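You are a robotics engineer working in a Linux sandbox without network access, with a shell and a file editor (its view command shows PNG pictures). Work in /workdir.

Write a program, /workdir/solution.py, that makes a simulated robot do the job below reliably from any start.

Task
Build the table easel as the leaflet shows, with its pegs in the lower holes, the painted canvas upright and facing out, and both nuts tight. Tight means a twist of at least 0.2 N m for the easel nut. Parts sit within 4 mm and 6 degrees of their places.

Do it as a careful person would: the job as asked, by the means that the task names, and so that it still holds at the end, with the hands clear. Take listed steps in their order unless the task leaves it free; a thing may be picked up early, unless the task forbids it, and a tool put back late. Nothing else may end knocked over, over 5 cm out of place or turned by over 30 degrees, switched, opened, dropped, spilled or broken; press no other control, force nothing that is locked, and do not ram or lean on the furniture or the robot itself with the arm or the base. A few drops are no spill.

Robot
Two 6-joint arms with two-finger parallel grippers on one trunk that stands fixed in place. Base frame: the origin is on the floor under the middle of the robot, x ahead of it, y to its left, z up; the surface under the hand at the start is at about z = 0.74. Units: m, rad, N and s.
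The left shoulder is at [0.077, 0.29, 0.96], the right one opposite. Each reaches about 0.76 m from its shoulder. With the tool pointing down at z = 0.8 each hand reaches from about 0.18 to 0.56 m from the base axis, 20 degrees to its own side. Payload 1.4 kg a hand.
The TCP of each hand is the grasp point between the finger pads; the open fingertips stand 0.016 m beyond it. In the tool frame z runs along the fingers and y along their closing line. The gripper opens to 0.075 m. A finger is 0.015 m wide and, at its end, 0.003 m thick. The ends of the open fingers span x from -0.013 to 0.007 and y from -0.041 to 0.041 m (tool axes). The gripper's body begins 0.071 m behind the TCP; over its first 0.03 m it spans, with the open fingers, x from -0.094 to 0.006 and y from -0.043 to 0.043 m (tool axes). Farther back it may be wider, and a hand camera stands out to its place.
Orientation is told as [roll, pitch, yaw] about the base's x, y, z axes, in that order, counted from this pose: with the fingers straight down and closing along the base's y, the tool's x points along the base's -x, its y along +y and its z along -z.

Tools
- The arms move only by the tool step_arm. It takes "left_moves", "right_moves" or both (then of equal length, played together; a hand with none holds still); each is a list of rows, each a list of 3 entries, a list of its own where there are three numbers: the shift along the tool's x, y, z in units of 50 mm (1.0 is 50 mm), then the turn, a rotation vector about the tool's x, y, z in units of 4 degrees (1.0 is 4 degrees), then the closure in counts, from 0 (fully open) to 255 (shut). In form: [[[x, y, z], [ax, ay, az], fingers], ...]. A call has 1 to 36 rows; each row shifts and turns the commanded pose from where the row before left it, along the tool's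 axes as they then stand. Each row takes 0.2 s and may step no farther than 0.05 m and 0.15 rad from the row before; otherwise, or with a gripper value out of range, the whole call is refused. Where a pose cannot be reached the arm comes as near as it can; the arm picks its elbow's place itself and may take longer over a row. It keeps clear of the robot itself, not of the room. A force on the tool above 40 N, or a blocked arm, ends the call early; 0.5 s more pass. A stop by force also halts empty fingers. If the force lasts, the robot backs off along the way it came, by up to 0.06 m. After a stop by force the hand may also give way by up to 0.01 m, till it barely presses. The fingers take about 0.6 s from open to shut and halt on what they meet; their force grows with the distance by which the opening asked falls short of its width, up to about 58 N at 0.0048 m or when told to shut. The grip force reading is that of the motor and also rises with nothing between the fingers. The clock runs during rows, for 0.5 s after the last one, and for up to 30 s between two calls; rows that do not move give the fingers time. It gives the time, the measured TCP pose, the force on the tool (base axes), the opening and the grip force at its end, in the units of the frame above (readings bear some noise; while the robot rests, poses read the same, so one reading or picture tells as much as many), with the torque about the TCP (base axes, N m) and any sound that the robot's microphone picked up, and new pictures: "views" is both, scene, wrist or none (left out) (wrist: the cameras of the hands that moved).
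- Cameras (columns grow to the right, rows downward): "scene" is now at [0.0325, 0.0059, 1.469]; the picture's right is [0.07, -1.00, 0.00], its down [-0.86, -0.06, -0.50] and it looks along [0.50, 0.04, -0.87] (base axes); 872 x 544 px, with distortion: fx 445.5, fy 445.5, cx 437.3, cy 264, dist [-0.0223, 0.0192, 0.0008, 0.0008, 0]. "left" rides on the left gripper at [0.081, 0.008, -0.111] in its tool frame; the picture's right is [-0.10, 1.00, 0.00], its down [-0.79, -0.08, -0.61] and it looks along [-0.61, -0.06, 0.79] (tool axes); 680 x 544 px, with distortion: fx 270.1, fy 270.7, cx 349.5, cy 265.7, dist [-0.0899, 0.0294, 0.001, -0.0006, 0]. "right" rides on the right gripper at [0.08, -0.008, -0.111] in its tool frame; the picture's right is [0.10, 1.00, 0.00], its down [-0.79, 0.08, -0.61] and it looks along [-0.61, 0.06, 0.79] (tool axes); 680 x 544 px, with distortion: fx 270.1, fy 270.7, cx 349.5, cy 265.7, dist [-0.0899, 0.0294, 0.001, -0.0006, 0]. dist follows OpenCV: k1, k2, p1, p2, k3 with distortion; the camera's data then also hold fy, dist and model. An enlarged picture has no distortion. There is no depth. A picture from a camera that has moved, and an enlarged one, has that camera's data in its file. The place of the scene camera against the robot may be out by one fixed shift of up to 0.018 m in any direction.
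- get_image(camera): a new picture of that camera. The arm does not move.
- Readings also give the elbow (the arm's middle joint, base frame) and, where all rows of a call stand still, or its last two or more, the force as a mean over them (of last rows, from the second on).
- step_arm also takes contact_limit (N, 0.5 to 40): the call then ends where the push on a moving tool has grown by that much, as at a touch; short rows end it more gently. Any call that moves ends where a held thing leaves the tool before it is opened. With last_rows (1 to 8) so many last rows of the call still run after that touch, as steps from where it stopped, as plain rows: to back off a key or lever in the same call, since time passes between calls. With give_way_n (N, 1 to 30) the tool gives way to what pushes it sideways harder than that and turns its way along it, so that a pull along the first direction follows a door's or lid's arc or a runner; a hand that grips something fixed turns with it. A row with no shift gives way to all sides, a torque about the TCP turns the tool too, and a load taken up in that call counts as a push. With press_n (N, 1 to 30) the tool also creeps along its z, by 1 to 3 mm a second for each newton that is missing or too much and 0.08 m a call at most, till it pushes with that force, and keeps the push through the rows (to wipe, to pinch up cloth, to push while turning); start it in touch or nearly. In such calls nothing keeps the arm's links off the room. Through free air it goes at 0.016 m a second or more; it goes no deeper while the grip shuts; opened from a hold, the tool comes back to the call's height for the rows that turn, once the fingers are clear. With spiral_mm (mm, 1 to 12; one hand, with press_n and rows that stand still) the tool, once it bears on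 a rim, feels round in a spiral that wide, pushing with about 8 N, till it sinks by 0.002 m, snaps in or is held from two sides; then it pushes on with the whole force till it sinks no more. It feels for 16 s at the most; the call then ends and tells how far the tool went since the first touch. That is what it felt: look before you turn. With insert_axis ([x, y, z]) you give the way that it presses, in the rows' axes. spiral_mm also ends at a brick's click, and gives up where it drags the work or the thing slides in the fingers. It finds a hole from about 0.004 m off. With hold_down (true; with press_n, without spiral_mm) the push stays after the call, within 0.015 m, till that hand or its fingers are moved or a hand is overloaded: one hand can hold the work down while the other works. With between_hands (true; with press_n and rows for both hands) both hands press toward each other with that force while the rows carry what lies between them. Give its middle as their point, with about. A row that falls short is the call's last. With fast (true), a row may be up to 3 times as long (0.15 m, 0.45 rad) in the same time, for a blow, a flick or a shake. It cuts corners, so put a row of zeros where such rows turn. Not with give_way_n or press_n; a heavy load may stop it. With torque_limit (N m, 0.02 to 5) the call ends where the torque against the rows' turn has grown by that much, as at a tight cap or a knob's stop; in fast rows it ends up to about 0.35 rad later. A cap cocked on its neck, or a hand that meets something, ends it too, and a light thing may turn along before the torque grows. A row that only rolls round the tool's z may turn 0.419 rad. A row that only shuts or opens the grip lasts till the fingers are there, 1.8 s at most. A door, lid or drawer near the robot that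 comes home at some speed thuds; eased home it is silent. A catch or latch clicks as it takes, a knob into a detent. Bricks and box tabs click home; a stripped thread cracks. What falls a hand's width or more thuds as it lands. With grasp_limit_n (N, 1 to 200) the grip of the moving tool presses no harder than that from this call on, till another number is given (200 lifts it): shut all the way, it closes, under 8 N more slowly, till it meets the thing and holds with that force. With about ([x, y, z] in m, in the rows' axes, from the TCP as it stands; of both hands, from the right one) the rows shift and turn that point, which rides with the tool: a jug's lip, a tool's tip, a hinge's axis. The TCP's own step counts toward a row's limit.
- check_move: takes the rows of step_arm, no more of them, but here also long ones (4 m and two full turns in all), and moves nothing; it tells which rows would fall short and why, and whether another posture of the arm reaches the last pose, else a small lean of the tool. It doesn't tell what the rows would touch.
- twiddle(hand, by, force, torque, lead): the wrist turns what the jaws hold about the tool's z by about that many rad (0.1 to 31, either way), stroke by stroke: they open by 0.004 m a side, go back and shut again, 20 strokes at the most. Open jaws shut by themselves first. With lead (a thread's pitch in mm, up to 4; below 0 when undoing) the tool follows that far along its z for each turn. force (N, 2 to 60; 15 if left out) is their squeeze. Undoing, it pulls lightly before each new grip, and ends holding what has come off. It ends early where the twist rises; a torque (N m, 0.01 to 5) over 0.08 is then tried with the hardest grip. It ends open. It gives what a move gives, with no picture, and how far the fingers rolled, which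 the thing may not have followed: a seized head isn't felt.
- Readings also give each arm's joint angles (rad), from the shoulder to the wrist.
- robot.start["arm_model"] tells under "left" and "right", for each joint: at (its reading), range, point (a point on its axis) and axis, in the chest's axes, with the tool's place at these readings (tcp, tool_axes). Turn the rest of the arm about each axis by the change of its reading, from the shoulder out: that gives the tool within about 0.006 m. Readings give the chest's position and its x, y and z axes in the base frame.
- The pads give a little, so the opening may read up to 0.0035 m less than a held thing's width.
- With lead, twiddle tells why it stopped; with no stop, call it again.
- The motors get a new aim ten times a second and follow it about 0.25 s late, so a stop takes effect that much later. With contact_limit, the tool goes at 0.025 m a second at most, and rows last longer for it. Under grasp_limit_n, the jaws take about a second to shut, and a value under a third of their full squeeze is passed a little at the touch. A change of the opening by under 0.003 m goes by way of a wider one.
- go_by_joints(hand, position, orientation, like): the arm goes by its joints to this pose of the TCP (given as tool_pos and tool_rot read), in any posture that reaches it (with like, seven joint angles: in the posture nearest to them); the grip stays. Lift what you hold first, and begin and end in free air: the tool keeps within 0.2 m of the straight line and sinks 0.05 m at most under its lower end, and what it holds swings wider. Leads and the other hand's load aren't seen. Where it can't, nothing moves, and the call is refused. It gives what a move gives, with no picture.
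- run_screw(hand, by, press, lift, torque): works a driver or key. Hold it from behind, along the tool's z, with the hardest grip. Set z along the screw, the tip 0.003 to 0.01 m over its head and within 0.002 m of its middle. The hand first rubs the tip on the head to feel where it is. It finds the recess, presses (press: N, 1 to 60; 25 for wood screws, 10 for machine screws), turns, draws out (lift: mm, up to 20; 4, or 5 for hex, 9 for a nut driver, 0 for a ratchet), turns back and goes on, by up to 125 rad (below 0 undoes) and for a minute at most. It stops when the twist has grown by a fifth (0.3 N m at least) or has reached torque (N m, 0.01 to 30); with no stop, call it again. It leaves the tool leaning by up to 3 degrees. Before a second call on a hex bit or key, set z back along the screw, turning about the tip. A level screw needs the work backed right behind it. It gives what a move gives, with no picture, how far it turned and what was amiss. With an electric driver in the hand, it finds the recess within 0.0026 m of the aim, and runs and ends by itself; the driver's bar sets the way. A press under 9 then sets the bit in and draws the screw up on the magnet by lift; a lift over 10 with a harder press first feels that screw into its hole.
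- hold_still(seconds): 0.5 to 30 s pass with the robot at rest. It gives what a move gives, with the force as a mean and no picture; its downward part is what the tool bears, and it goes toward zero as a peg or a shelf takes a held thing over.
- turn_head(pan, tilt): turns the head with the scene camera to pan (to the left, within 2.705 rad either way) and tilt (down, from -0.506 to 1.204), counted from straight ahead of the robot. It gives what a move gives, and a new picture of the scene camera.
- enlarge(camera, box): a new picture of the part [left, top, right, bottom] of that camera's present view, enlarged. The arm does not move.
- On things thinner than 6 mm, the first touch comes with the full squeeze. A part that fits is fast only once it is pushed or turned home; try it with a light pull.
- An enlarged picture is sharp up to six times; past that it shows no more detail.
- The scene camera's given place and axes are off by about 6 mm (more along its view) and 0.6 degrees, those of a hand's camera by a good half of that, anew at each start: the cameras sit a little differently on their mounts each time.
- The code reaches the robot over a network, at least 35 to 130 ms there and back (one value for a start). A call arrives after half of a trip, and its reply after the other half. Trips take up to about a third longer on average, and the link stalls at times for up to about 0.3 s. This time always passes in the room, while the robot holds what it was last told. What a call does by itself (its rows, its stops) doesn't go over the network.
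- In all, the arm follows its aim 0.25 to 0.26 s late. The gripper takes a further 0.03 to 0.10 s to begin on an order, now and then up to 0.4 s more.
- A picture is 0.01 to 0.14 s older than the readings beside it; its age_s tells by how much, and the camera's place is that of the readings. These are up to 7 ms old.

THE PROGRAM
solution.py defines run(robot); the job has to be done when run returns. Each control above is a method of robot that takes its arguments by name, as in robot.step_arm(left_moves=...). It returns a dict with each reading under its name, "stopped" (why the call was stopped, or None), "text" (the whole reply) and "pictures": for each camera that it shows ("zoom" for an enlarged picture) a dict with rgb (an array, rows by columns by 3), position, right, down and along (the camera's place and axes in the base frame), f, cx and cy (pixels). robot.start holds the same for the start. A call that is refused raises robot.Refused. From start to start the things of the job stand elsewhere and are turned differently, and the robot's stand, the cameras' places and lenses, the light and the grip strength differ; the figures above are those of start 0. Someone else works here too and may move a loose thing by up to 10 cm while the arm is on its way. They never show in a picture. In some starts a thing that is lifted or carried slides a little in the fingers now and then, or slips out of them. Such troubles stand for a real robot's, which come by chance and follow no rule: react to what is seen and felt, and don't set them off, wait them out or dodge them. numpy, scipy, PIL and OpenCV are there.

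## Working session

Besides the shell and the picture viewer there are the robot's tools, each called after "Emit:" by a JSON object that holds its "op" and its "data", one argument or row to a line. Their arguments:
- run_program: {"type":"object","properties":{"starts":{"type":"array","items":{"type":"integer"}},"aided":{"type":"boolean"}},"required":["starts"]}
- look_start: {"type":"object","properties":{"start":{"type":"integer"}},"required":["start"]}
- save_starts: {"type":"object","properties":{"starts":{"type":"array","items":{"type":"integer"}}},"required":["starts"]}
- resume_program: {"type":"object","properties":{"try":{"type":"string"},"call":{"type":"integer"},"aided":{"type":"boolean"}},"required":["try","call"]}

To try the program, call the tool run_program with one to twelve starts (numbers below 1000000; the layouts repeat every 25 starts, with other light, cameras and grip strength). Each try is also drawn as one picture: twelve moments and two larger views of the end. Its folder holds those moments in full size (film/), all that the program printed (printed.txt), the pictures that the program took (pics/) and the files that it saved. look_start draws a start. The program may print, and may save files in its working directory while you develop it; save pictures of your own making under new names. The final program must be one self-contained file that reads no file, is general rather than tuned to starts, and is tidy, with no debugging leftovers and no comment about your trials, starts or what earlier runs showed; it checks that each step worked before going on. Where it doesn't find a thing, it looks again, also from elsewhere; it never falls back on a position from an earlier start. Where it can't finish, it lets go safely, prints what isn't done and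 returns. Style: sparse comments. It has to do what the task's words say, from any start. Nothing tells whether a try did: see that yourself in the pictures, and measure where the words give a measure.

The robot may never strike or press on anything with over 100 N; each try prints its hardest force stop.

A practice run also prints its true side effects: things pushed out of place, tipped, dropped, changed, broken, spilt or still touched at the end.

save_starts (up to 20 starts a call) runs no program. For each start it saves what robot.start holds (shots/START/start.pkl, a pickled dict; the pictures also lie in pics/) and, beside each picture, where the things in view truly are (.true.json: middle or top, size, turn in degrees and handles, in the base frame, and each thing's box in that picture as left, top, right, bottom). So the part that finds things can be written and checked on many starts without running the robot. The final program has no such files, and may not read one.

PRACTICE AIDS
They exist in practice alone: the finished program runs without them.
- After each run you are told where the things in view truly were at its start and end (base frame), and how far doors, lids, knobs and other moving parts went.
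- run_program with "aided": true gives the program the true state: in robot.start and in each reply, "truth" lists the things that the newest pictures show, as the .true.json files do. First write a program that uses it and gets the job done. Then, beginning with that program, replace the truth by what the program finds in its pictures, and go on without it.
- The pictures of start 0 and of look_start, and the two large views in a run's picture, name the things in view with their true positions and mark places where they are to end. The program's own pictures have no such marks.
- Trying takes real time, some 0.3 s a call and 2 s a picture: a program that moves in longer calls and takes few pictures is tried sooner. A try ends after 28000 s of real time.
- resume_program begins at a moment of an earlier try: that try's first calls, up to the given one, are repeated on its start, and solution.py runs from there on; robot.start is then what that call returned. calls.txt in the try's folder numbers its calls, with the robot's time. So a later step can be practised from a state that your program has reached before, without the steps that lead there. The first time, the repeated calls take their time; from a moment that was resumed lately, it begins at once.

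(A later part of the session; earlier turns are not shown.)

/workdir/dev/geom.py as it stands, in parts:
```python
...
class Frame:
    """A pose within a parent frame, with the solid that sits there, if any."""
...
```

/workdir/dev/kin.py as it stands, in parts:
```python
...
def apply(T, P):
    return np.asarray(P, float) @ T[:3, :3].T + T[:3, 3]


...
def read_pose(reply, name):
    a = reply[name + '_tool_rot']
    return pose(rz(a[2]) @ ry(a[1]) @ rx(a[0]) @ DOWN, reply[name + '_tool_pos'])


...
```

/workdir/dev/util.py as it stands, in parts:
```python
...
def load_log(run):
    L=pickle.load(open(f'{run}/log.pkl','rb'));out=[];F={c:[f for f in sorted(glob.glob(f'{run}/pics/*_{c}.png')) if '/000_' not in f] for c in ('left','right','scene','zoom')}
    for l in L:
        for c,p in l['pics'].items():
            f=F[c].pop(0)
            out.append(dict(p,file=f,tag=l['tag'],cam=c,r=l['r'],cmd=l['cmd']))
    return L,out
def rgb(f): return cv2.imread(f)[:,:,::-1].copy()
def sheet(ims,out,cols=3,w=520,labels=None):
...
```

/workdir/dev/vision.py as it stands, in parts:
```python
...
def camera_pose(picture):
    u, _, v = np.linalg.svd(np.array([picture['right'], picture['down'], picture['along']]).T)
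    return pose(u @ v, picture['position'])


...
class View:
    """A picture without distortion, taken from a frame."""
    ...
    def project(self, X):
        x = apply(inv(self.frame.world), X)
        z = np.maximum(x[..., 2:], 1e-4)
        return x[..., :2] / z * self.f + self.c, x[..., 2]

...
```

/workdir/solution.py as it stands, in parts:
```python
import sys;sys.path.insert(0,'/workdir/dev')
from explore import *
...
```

View /workdir/pics/s1.png

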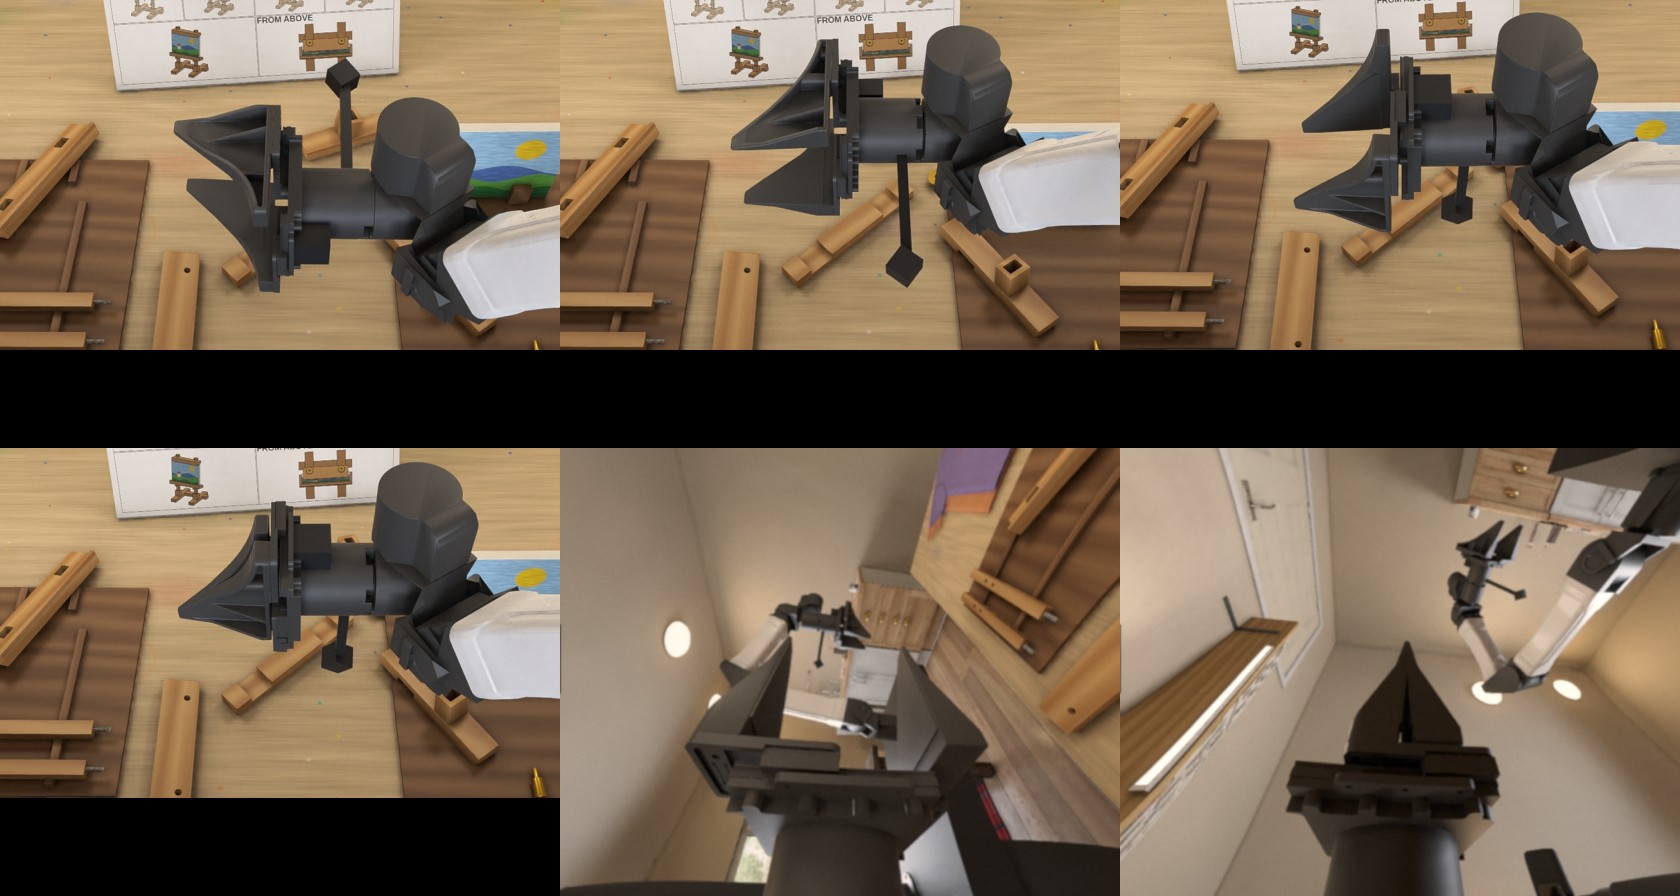

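```bash
cd /workdir; cat > /tmp/g.py <<'E'
import sys;sys.path.insert(0,'/workdir/dev')
from vision import *
from util import *
L,P=load_log('runs/007_start1')
Z=[p for p in P if p['tag']=='grip']
def rect(p,plane,val,ur,vr,k=3):
    p=dict(p,rgb=rgb(p['file']));v=View(p,Frame(camera_pose(p)));T=read_pose(p['r'],'right')
    print(apply(inv(T),v.frame.T[:3,3]))
    a=np.arange(ur[0]*k,ur[1]*k)/k;b=np.arange(vr[0]*k,vr[1]*k)/k;A,B=np.meshgrid(a,b);C=A*0+val
    X=np.stack([B,C,A] if plane=='y' else [C,B,A],-1)/1000
    u=v.project(apply(T,X))[0].astype(np.float32);im=cv2.remap(v.rgb,u,None,cv2.INTER_LINEAR);im=(255*(im/255.)**.55).astype(np.uint8)
    for t in range(-300,300,20):
        if ur[0]<t<ur[1]: x=(t-ur[0])*k;cv2.line(im,(x,0),(x,9999),(0,0,255) if t else (255,0,0),1);cv2.putText(im,str(t),(x+1,12),0,.4,(255,0,0),1)
        if vr[0]<t<vr[1]: y=(t-vr[0])*k;cv2.line(im,(0,y),(9999,y),(0,0,255) if t else (255,0,0),1);cv2.putText(im,str(t),(1,y-2),0,.4,(255,0,0),1)
    return im
sheet([rect(Z[1],'y',37.5,(-230,40),(-130,110)),rect(Z[1],'y',-37.5,(-230,40),(-130,110))],'pics/s1.png',2,810)
rect(Z[0],'y',0,(-2,2),(-2,2));rect(Z[2],'y',0,(-2,2),(-2,2))
E
python3 /tmp/g.py
```

```text
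Traceback (most recent call last):
  File "/tmp/g.py", line 16, in <module>
    sheet([rect(Z[1],'y',37.5,(-230,40),(-130,110)),rect(Z[1],'y',-37.5,(-230,40),(-130,110))],'pics/s1.png',2,810)
           ~~~~^^^^^^^^^^^^^^^^^^^^^^^^^^^^^^^^^^^^
  File "/tmp/g.py", line 7, in rect
    p=dict(p,rgb=rgb(p['file']));v=View(p,Frame(camera_pose(p)));T=read_pose(p['r'],'right')
                                                                   ~~~~~~~~~^^^^^^^^^^^^^^^^
  File "/workdir/dev/kin.py", line 133, in read_pose
    a = reply[name + '_tool_rot']
        ~~~~~^^^^^^^^^^^^^^^^^^^^
KeyError: 'right_tool_rot'
```

View /workdir/pics/s1.png

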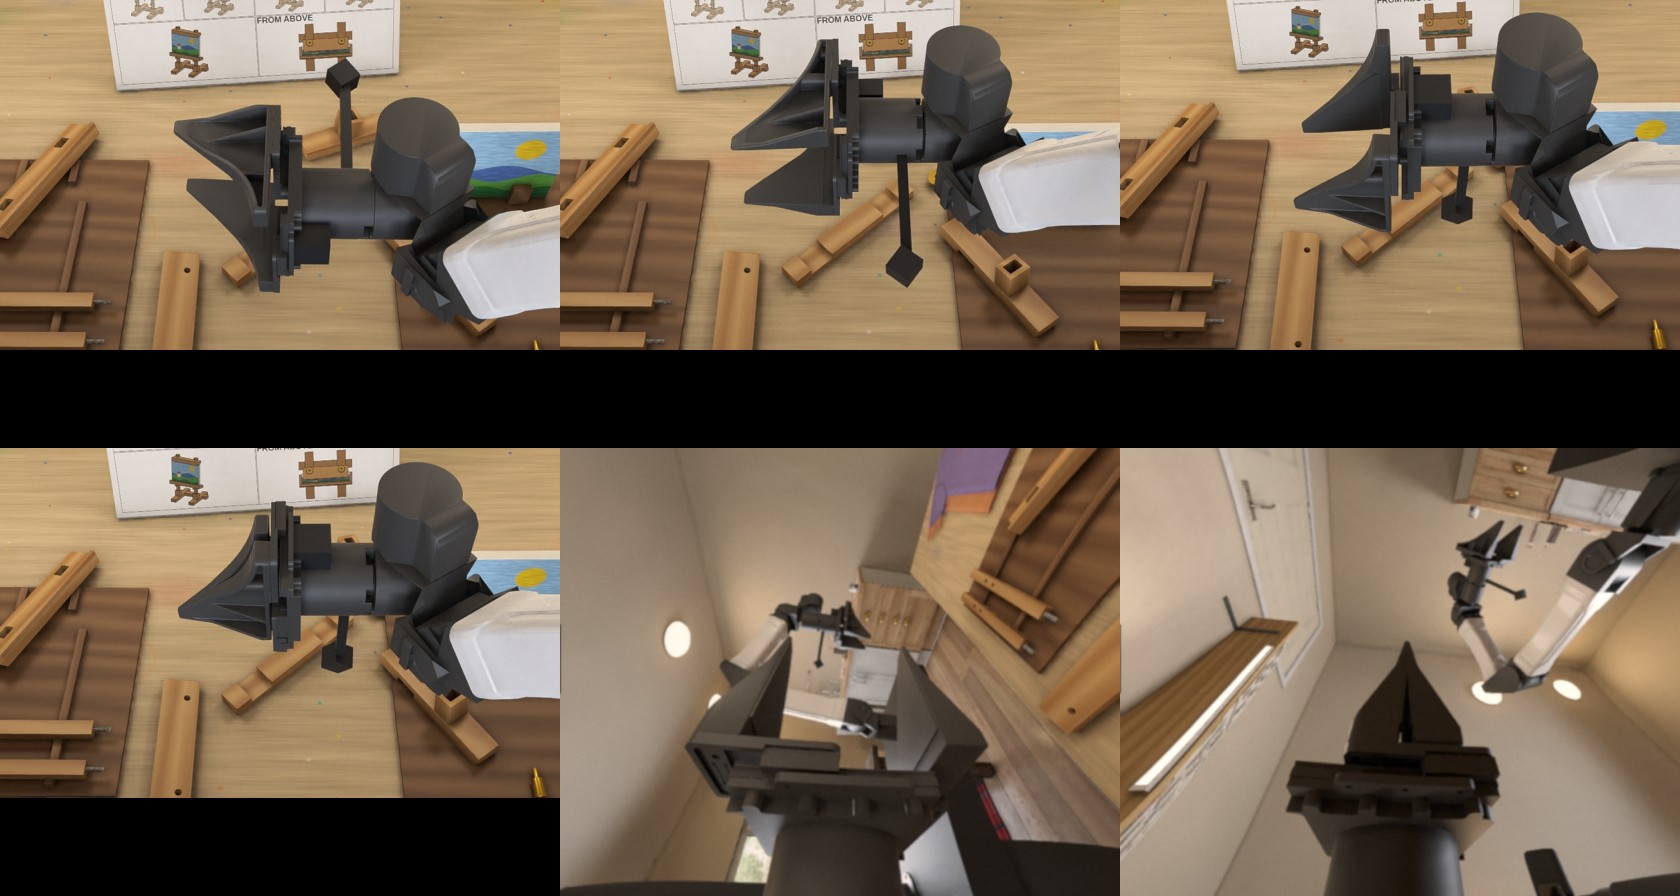

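```bash
cd /workdir; ls; wc -l dev/*.py; cat solution.py
```

```text
dev
pics
runs
shots
solution.py
start0
   50 dev/dims.py
   33 dev/explore.py
  172 dev/geom.py
  149 dev/kin.py
   31 dev/util.py
  289 dev/vision.py
  724 total
import sys;sys.path.insert(0,'/workdir/dev')
from explore import *
def run(robot):
    x=X(robot)
    park={'left':tool((0.15,0.55,0.95),60),'right':tool((0.15,-0.55,0.95),-60)}
    for h in SIDE:x.gbj(h,park[h])
    p=x.rec('head',robot.turn_head(pan=0,tilt=0.95))['pictures']['scene']
    for P in [(0.48,-0.27,0.74),(0.5,0.325,0.74),(0.52,0,0.74)]: x.zoom('scene',p,P,2.3*p['f']/364*364/p['f'],'board')
    rng=np.random.default_rng(1)
    for h,s in SIDE.items():
        n=0
        while n<22:
            P=rng.uniform((0.3,-0.1,0.9),(0.6,0.45,1.02))*(1,s,1)
            T=tool(P,rng.uniform(-130,130),rng.uniform(-25,50),rng.uniform(-25,25))
            q=ik(s,T,0.05);C=T@x.mount[h]
            if q is None or C[2,2]>-0.5 or (P[2]<0.96 and P[1]<-0.05 and P[0]>0.45): continue
            hit=C[:3,3]+C[:3,2]*(0.74-C[2,3])/C[2,2]
            if not(0.35<hit[0]<0.7 and abs(hit[1])<0.45): continue
            low=min(fk(s,x.cmd[h]+(q-x.cmd[h])*t)[2,3] for t in np.linspace(0,1,12))
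            if low<0.895: continue
            x.go(h,T,'cal',views='wrist');n+=1
            if n%11==0:
                for sg in (1,-1):
                    x.go(h,fk(s,q+sg*0.045),'away');x.go(h,T,'rev',views='wrist')
        x.go(h,tool((0.35,0.3*s,1.0),0,10));x.go(h,park[h])
    x.go('right',tool((0.35,-0.3,1.0),0,10))
    for f,T in [(0,pose(np.array([[1,0,0],[0,0,1],[0,-1,0]]),(0.40,0.08,1.02))@pose(rz(0))),(0,pose(rx(math.pi/2)@DOWN,(0.40,0.08,1.02))),(0,tool((0.38,0.08,1.02),90,90)),(255,tool((0.38,0.08,1.02),90,90))]:
        if x.go('right',T,'gr',f=f) is None: continue
        x.go('right',T,'gr');x.go('right',T,'gr',views='wrist')
        x.zoom('scene',p,apply(T,(0,0,-0.07)),3,'grip')
```

```bash
cd /workdir; cat dev/kin.py dev/geom.py
```

```text
import math
import numpy as np
import cv2

DOWN = np.diag([-1., 1., -1.])
EX, EY, EZ = np.eye(3)


def rot(v):
    return cv2.Rodrigues(np.asarray(v, float).reshape(3))[0]


def rotvec(R):
    w = np.array([R[2, 1] - R[1, 2], R[0, 2] - R[2, 0], R[1, 0] - R[0, 1]]) / 2
    s, c = math.sqrt(w @ w), (R[0, 0] + R[1, 1] + R[2, 2] - 1) / 2
    if c < -0.99:
        return cv2.Rodrigues(np.ascontiguousarray(R))[0].ravel()
    return w * (math.atan2(s, c) / s if s > 1e-9 else 1.)


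def rx(a):
    c, s = math.cos(a), math.sin(a)
    return np.array([[1, 0, 0], [0, c, -s], [0, s, c]])


def ry(a):
    c, s = math.cos(a), math.sin(a)
    return np.array([[c, 0, s], [0, 1, 0], [-s, 0, c]])


def rz(a):
    c, s = math.cos(a), math.sin(a)
    return np.array([[c, -s, 0], [s, c, 0], [0, 0, 1]])


def pose(R=None, p=(0, 0, 0)):
    T = np.eye(4)
    if R is not None:
        T[:3, :3] = R
    T[:3, 3] = p
    return T


def shift(x=0., y=0., z=0.):
    return pose(None, (x, y, z))


def inv(T):
    return pose(T[:3, :3].T, -T[:3, :3].T @ T[:3, 3])


def apply(T, P):
    return np.asarray(P, float) @ T[:3, :3].T + T[:3, 3]


def unit(v):
    v = np.asarray(v, float)
    return v / np.linalg.norm(v)


def wrap(a):
    return (a + np.pi) % (2 * np.pi) - np.pi


def yaw_of(T):
    return math.atan2(T[1, 0], T[0, 0])


def gap(A, B):
    return np.linalg.norm(A[:3, 3] - B[:3, 3]), np.linalg.norm(rotvec(A[:3, :3].T @ B[:3, :3]))


def blend(A, B, t):
    return pose(A[:3, :3] @ rot(t * rotvec(A[:3, :3].T @ B[:3, :3])), A[:3, 3] + t * (B[:3, 3] - A[:3, 3]))


SIDE = {'left': 1, 'right': -1}
UPPER, FORE, FORE_UP, WRIST, HAND, CRANK = 0.264, 0.245, 0.06, 0.074, 0.1663, 0.044
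LOW = np.array([-2.55, -1.535, -1.535, -3.106, -1.535, -2.059])
HIGH = np.array([2.55, 2.059, 1.483, -0.035, 1.535, 2.059])


def chain(side, q):
    """Tool pose, a point on each joint's axis, and the axes."""
    R1 = rz(q[0])
    p1 = np.array([0.06, 0.3 * side, 0.92])
    p2 = p1 + R1 @ (0.02, 0, 0.04)
    R2 = R1 @ ry(q[1])
    p3 = p2 + R2[:, 2] * UPPER
    R3 = R2 @ ry(q[2])
    p4 = p3 + R3 @ (FORE, 0, FORE_UP)
    R4 = R3 @ ry(q[3])
    p5 = p4 - R4[:, 2] * WRIST
    R6 = R4 @ rx(q[4]) @ rz(q[5])
    T = pose(R6 @ DOWN, p5 - R6 @ (CRANK, 0, HAND))
    return T, np.array([p1, p2, p3, p4, p5, p5]), np.array([EZ, R1[:, 1], R1[:, 1], R1[:, 1], R4[:, 0], R6[:, 2]])


def fk(side, q):
    return chain(side, q)[0]


def jacobian(side, q):
    T, P, A = chain(side, q)
    return np.vstack([np.cross(A, T[:3, 3] - P).T, A.T])


def ik(side, T, margin=0.):
    """Elbow-up joint angles for a tool pose, or None."""
    R = T[:3, :3] @ DOWN
    w = T[:3, 3] + R @ (CRANK, 0, HAND) - (0.06, 0.3 * side, 0.96)
    q1 = math.atan2(w[1], w[0])
    M = rz(-q1) @ R
    q5 = -math.asin(max(-1., min(1., M[1, 2])))
    pitch = math.atan2(M[0, 2], M[2, 2])
    q6 = math.atan2(M[1, 0], M[1, 1])
    r = math.hypot(w[0], w[1]) - 0.02 + WRIST * math.sin(pitch)
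    z = w[2] + WRIST * math.cos(pitch)
    fore = math.hypot(FORE, FORE_UP)
    c = (r * r + z * z - UPPER ** 2 - fore ** 2) / (2 * UPPER * fore)
    if abs(c) > 1 or (margin > 0 and c > math.cos(min(0.45, 6 * margin))):
        return None
    bend = math.acos(c)
    q2 = math.atan2(r, z) - math.atan2(fore * math.sin(bend), UPPER + fore * c)
    q3 = bend - math.atan2(FORE, FORE_UP)
    q = np.array([q1, q2, q3, pitch - q2 - q3, q5, q6])
    if margin >= 0 and ((q < LOW + margin).any() or (q > HIGH - margin).any()):
        return None
    return q


def read_pose(reply, name):
    a = reply[name + '_tool_rot']
    return pose(rz(a[2]) @ ry(a[1]) @ rx(a[0]) @ DOWN, reply[name + '_tool_pos'])


def read_joints(reply, name):
    j, s = reply[name + '_joint angles'], SIDE[name]
    return np.array([-s * j[0], j[1], j[3] - np.pi / 2, j[4] - np.pi / 2, s * (j[5] - np.pi / 2), s * j[6]])


def euler_of(T):
    R = T[:3, :3] @ DOWN
    return [math.atan2(R[2, 1], R[2, 2]), -math.asin(max(-1., min(1., R[2, 0]))), math.atan2(R[1, 0], R[0, 0])]


def row_between(A, B, fingers):
    D = inv(A) @ B
    return [(D[:3, 3] / 0.05).tolist(), (rotvec(D[:3, :3]) / math.radians(4)).tolist(), int(fingers)]
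from kin import *
from scipy.spatial import ConvexHull


def hull_planes(points):
    eq = ConvexHull(points).equations
    return eq[np.unique(np.round(eq * [1, 1, 1, 100], 4), axis=0, return_index=True)[1]]


def corners(b):
    return np.array([[x, y, z] for x in b[:2] for y in b[2:4] for z in b[4:]], float)


def across(axis):
    u = unit(np.cross(axis, EX if abs(axis[0]) < 0.9 else EY))
    return u, np.cross(axis, u)


def prism(a, b, r, n=12):
    u, v = across(unit(b - a))
    t = np.arange(n) * 2 * np.pi / n
    rim = r * (np.outer(np.cos(t), u) + np.outer(np.sin(t), v))
    return np.vstack([a + rim, b + rim])


def merged_cells(full):
    full = full.copy()
    for start in np.argwhere(full):
        if not full[tuple(start)]:
            continue
        end = start + 1
        for a in range(3):
            while end[a] < full.shape[a]:
                more = end + np.eye(3, dtype=int)[a]
                if not full[tuple(map(slice, start, more))].all():
                    break
                end = more
        full[tuple(map(slice, start, end))] = False
        yield start, end


class Shape:
    """A solid given in mm: boxes less cut boxes, rods, round holes' rims and further hulls."""

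    def __init__(self, add=(), cut=(), rods=(), rims=(), hulls=(), lines=(), parts=()):
        self.hulls = [np.array(h, float) / 1000 for h in hulls]
        self.rods = [(np.array(a, float) / 1000, np.array(b, float) / 1000, r / 1000) for a, b, r, *_ in rods]
        self.lines = edges = [np.array(e, float) for e in lines]
        for T, part in parts:
            self.hulls += [apply(T, h) for h in part.hulls]
            edges += [apply(T, e / 1000) * 1000 for e in part.lines]
        if len(add):
            boxes = np.array(list(add) + list(cut), float).reshape(-1, 3, 2)
            grid = [np.unique(boxes[:, a]) for a in range(3)]
            mid = np.stack(np.meshgrid(*[(g[1:] + g[:-1]) / 2 for g in grid], indexing='ij'), -1)[..., None, :]
            inside = ((mid > boxes[..., 0]) & (mid < boxes[..., 1])).all(-1)
            full = inside[..., :len(add)].any(-1) & ~inside[..., len(add):].any(-1)
            for lo, hi in merged_cells(full):
                self.hulls.append(corners([grid[a][i[a]] for a in range(3) for i in (lo, hi)]) / 1000)
            for a in range(3):
                b, c = [k for k in range(3) if k != a]
                F = np.pad(np.moveaxis(full, a, 0), ((0, 0), (1, 1), (1, 1))).astype(int)
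                crease = (F[:, 1:, 1:] + F[:, :-1, :-1] - F[:, 1:, :-1] - F[:, :-1, 1:]) != 0
                for i, j, k in np.argwhere(crease):
                    if i and crease[i - 1, j, k]:
                        continue
                    n = i
                    while n < len(crease) and crease[n, j, k]:
                        n += 1
                    e = np.zeros((2, 3))
                    e[:, a], e[:, b], e[:, c] = grid[a][[i, n]], grid[b][j], grid[c][k]
                    edges.append(e)
        rims = list(rims) + [(rod[end], np.subtract(rod[1], rod[0]), rod[2]) for rod in rods for end in rod[3:]]
        P, D, self.label = [np.zeros((0, 3))], [np.zeros((0, 3))], []
        for a, b in edges:
            n = int(np.linalg.norm(b - a) + 0.37)
            t = (np.arange(n) + 1.2) / (n + 1.4)
            P.append(a + np.outer(t, b - a))
            D.append(np.tile(unit(b - a), (n, 1)))
        for centre, axis, r in rims:
            u, v = across(unit(axis))
            t = np.arange(0, 2 * np.pi, 2 * np.pi / (36 if r < 8 else 72))
            P.append(centre + r * (np.outer(np.cos(t), u) + np.outer(np.sin(t), v)))
            D.append(np.outer(-np.sin(t), u) + np.outer(np.cos(t), v))
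        self.label = np.repeat(np.arange(len(P)), [len(p) for p in P])
        self.P, self.D = np.vstack(P) / 1000, np.vstack(D)
        self.hulls += [prism(a, b, r) for a, b, r in self.rods]
        planes = [hull_planes(h) for h in self.hulls]
        most = max(map(len, planes))
        self.planes = np.array([np.vstack([p, np.repeat(p[:1], most - len(p), 0)]) for p in planes])
        self.points = np.vstack(self.hulls)
        self.low, self.high = self.points.min(0), self.points.max(0)
        self.centre = (self.low + self.high) / 2
        self.radius = np.linalg.norm(self.points - self.centre, axis=1).max()

    def edges(self, eye):
        """Points, directions and edge numbers of the creases and of the outlines seen from eye."""
        P, D, L = [self.P], [self.D], [self.label]
        for k, (a, b, r) in enumerate(self.rods):
            axis = unit(b - a)
            out = eye - a - axis * ((eye - a) @ axis)
            far = np.linalg.norm(out)
            c = min(1., r / max(far, 1e-9))
            t = np.linspace(0.07, 0.93, 16)
            for s in (-1, 1):
                n = (c * out + s * math.sqrt(1 - c * c) * np.cross(axis, out)) / max(far, 1e-9)
                P.append(a + r * n + np.outer(t, b - a))
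                D.append(np.tile(axis, (len(t), 1)))
                L.append(np.full(len(t), 1000 + 4 * k + s))
        return np.vstack(P), np.vstack(D), np.concatenate(L)

    def hides(self, P, eye, grow=0.):
        """Which of the points lie behind this solid as seen from eye."""
        ray = eye - P
        far = np.linalg.norm(ray, axis=1)
        ray = ray / far[:, None]
        off = self.centre - P
        t = np.clip((off * ray).sum(1), 0, far)
        near = np.flatnonzero(np.linalg.norm(off - ray * t[:, None], axis=1) < self.radius + 2 * grow)
        hidden = np.zeros(len(P), bool)
        if len(near):
            N = self.planes[..., :3].reshape(-1, 3).T
            shape = (len(near),) + self.planes.shape[:2]
            height = (P[near] @ N).reshape(shape) + self.planes[..., 3] - grow
            rate = (ray[near] @ N).reshape(shape)
            t = -height / np.where(np.abs(rate) < 1e-9, 1e-9, rate)
            enter = np.maximum(np.where(rate < 0, t, -1).max(2), 0)
            leave = np.minimum(np.where(rate >= 0, t, 9).min(2), far[near, None])
            hidden[near] = (leave - enter > 4e-4).any(1)
        return hidden

    def distance(self, P):
        """A lower bound on each point's distance from the solid, below 0 inside."""
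        height = (P @ self.planes[..., :3].reshape(-1, 3).T).reshape((len(P),) + self.planes.shape[:2])
        return (height + self.planes[..., 3]).max(2).min(1)


def spread(mm, deg):
    """Covariance of a pose from its standard deviations along and about its own axes."""
    return np.diag(np.r_[np.broadcast_to(mm, 3) / 1000, np.radians(np.broadcast_to(deg, 3))] ** 2)


def nudge(d):
    return pose(rot(d[3:]), d[:3])


def offset(A, B):
    D = inv(A) @ B
    return np.r_[D[:3, 3], rotvec(D[:3, :3])]


class Frame:
    """A pose within a parent frame, with the solid that sits there, if any."""

    def __init__(self, T=None, parent=None, shape=None, name=''):
        self.T = np.eye(4) if T is None else T.copy()
        self.parent, self.shape, self.name = parent, shape, name

    @property
    def world(self):
        return self.T if self.parent is None else self.parent.world @ self.T

    def lineage(self):
        return [self] + ([] if self.parent is None else self.parent.lineage())

    def put(self, W):
        self.T = W.copy() if self.parent is None else inv(self.parent.world) @ W

    def attach(self, parent):
        W = self.world
        self.parent = parent
        self.put(W)
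```

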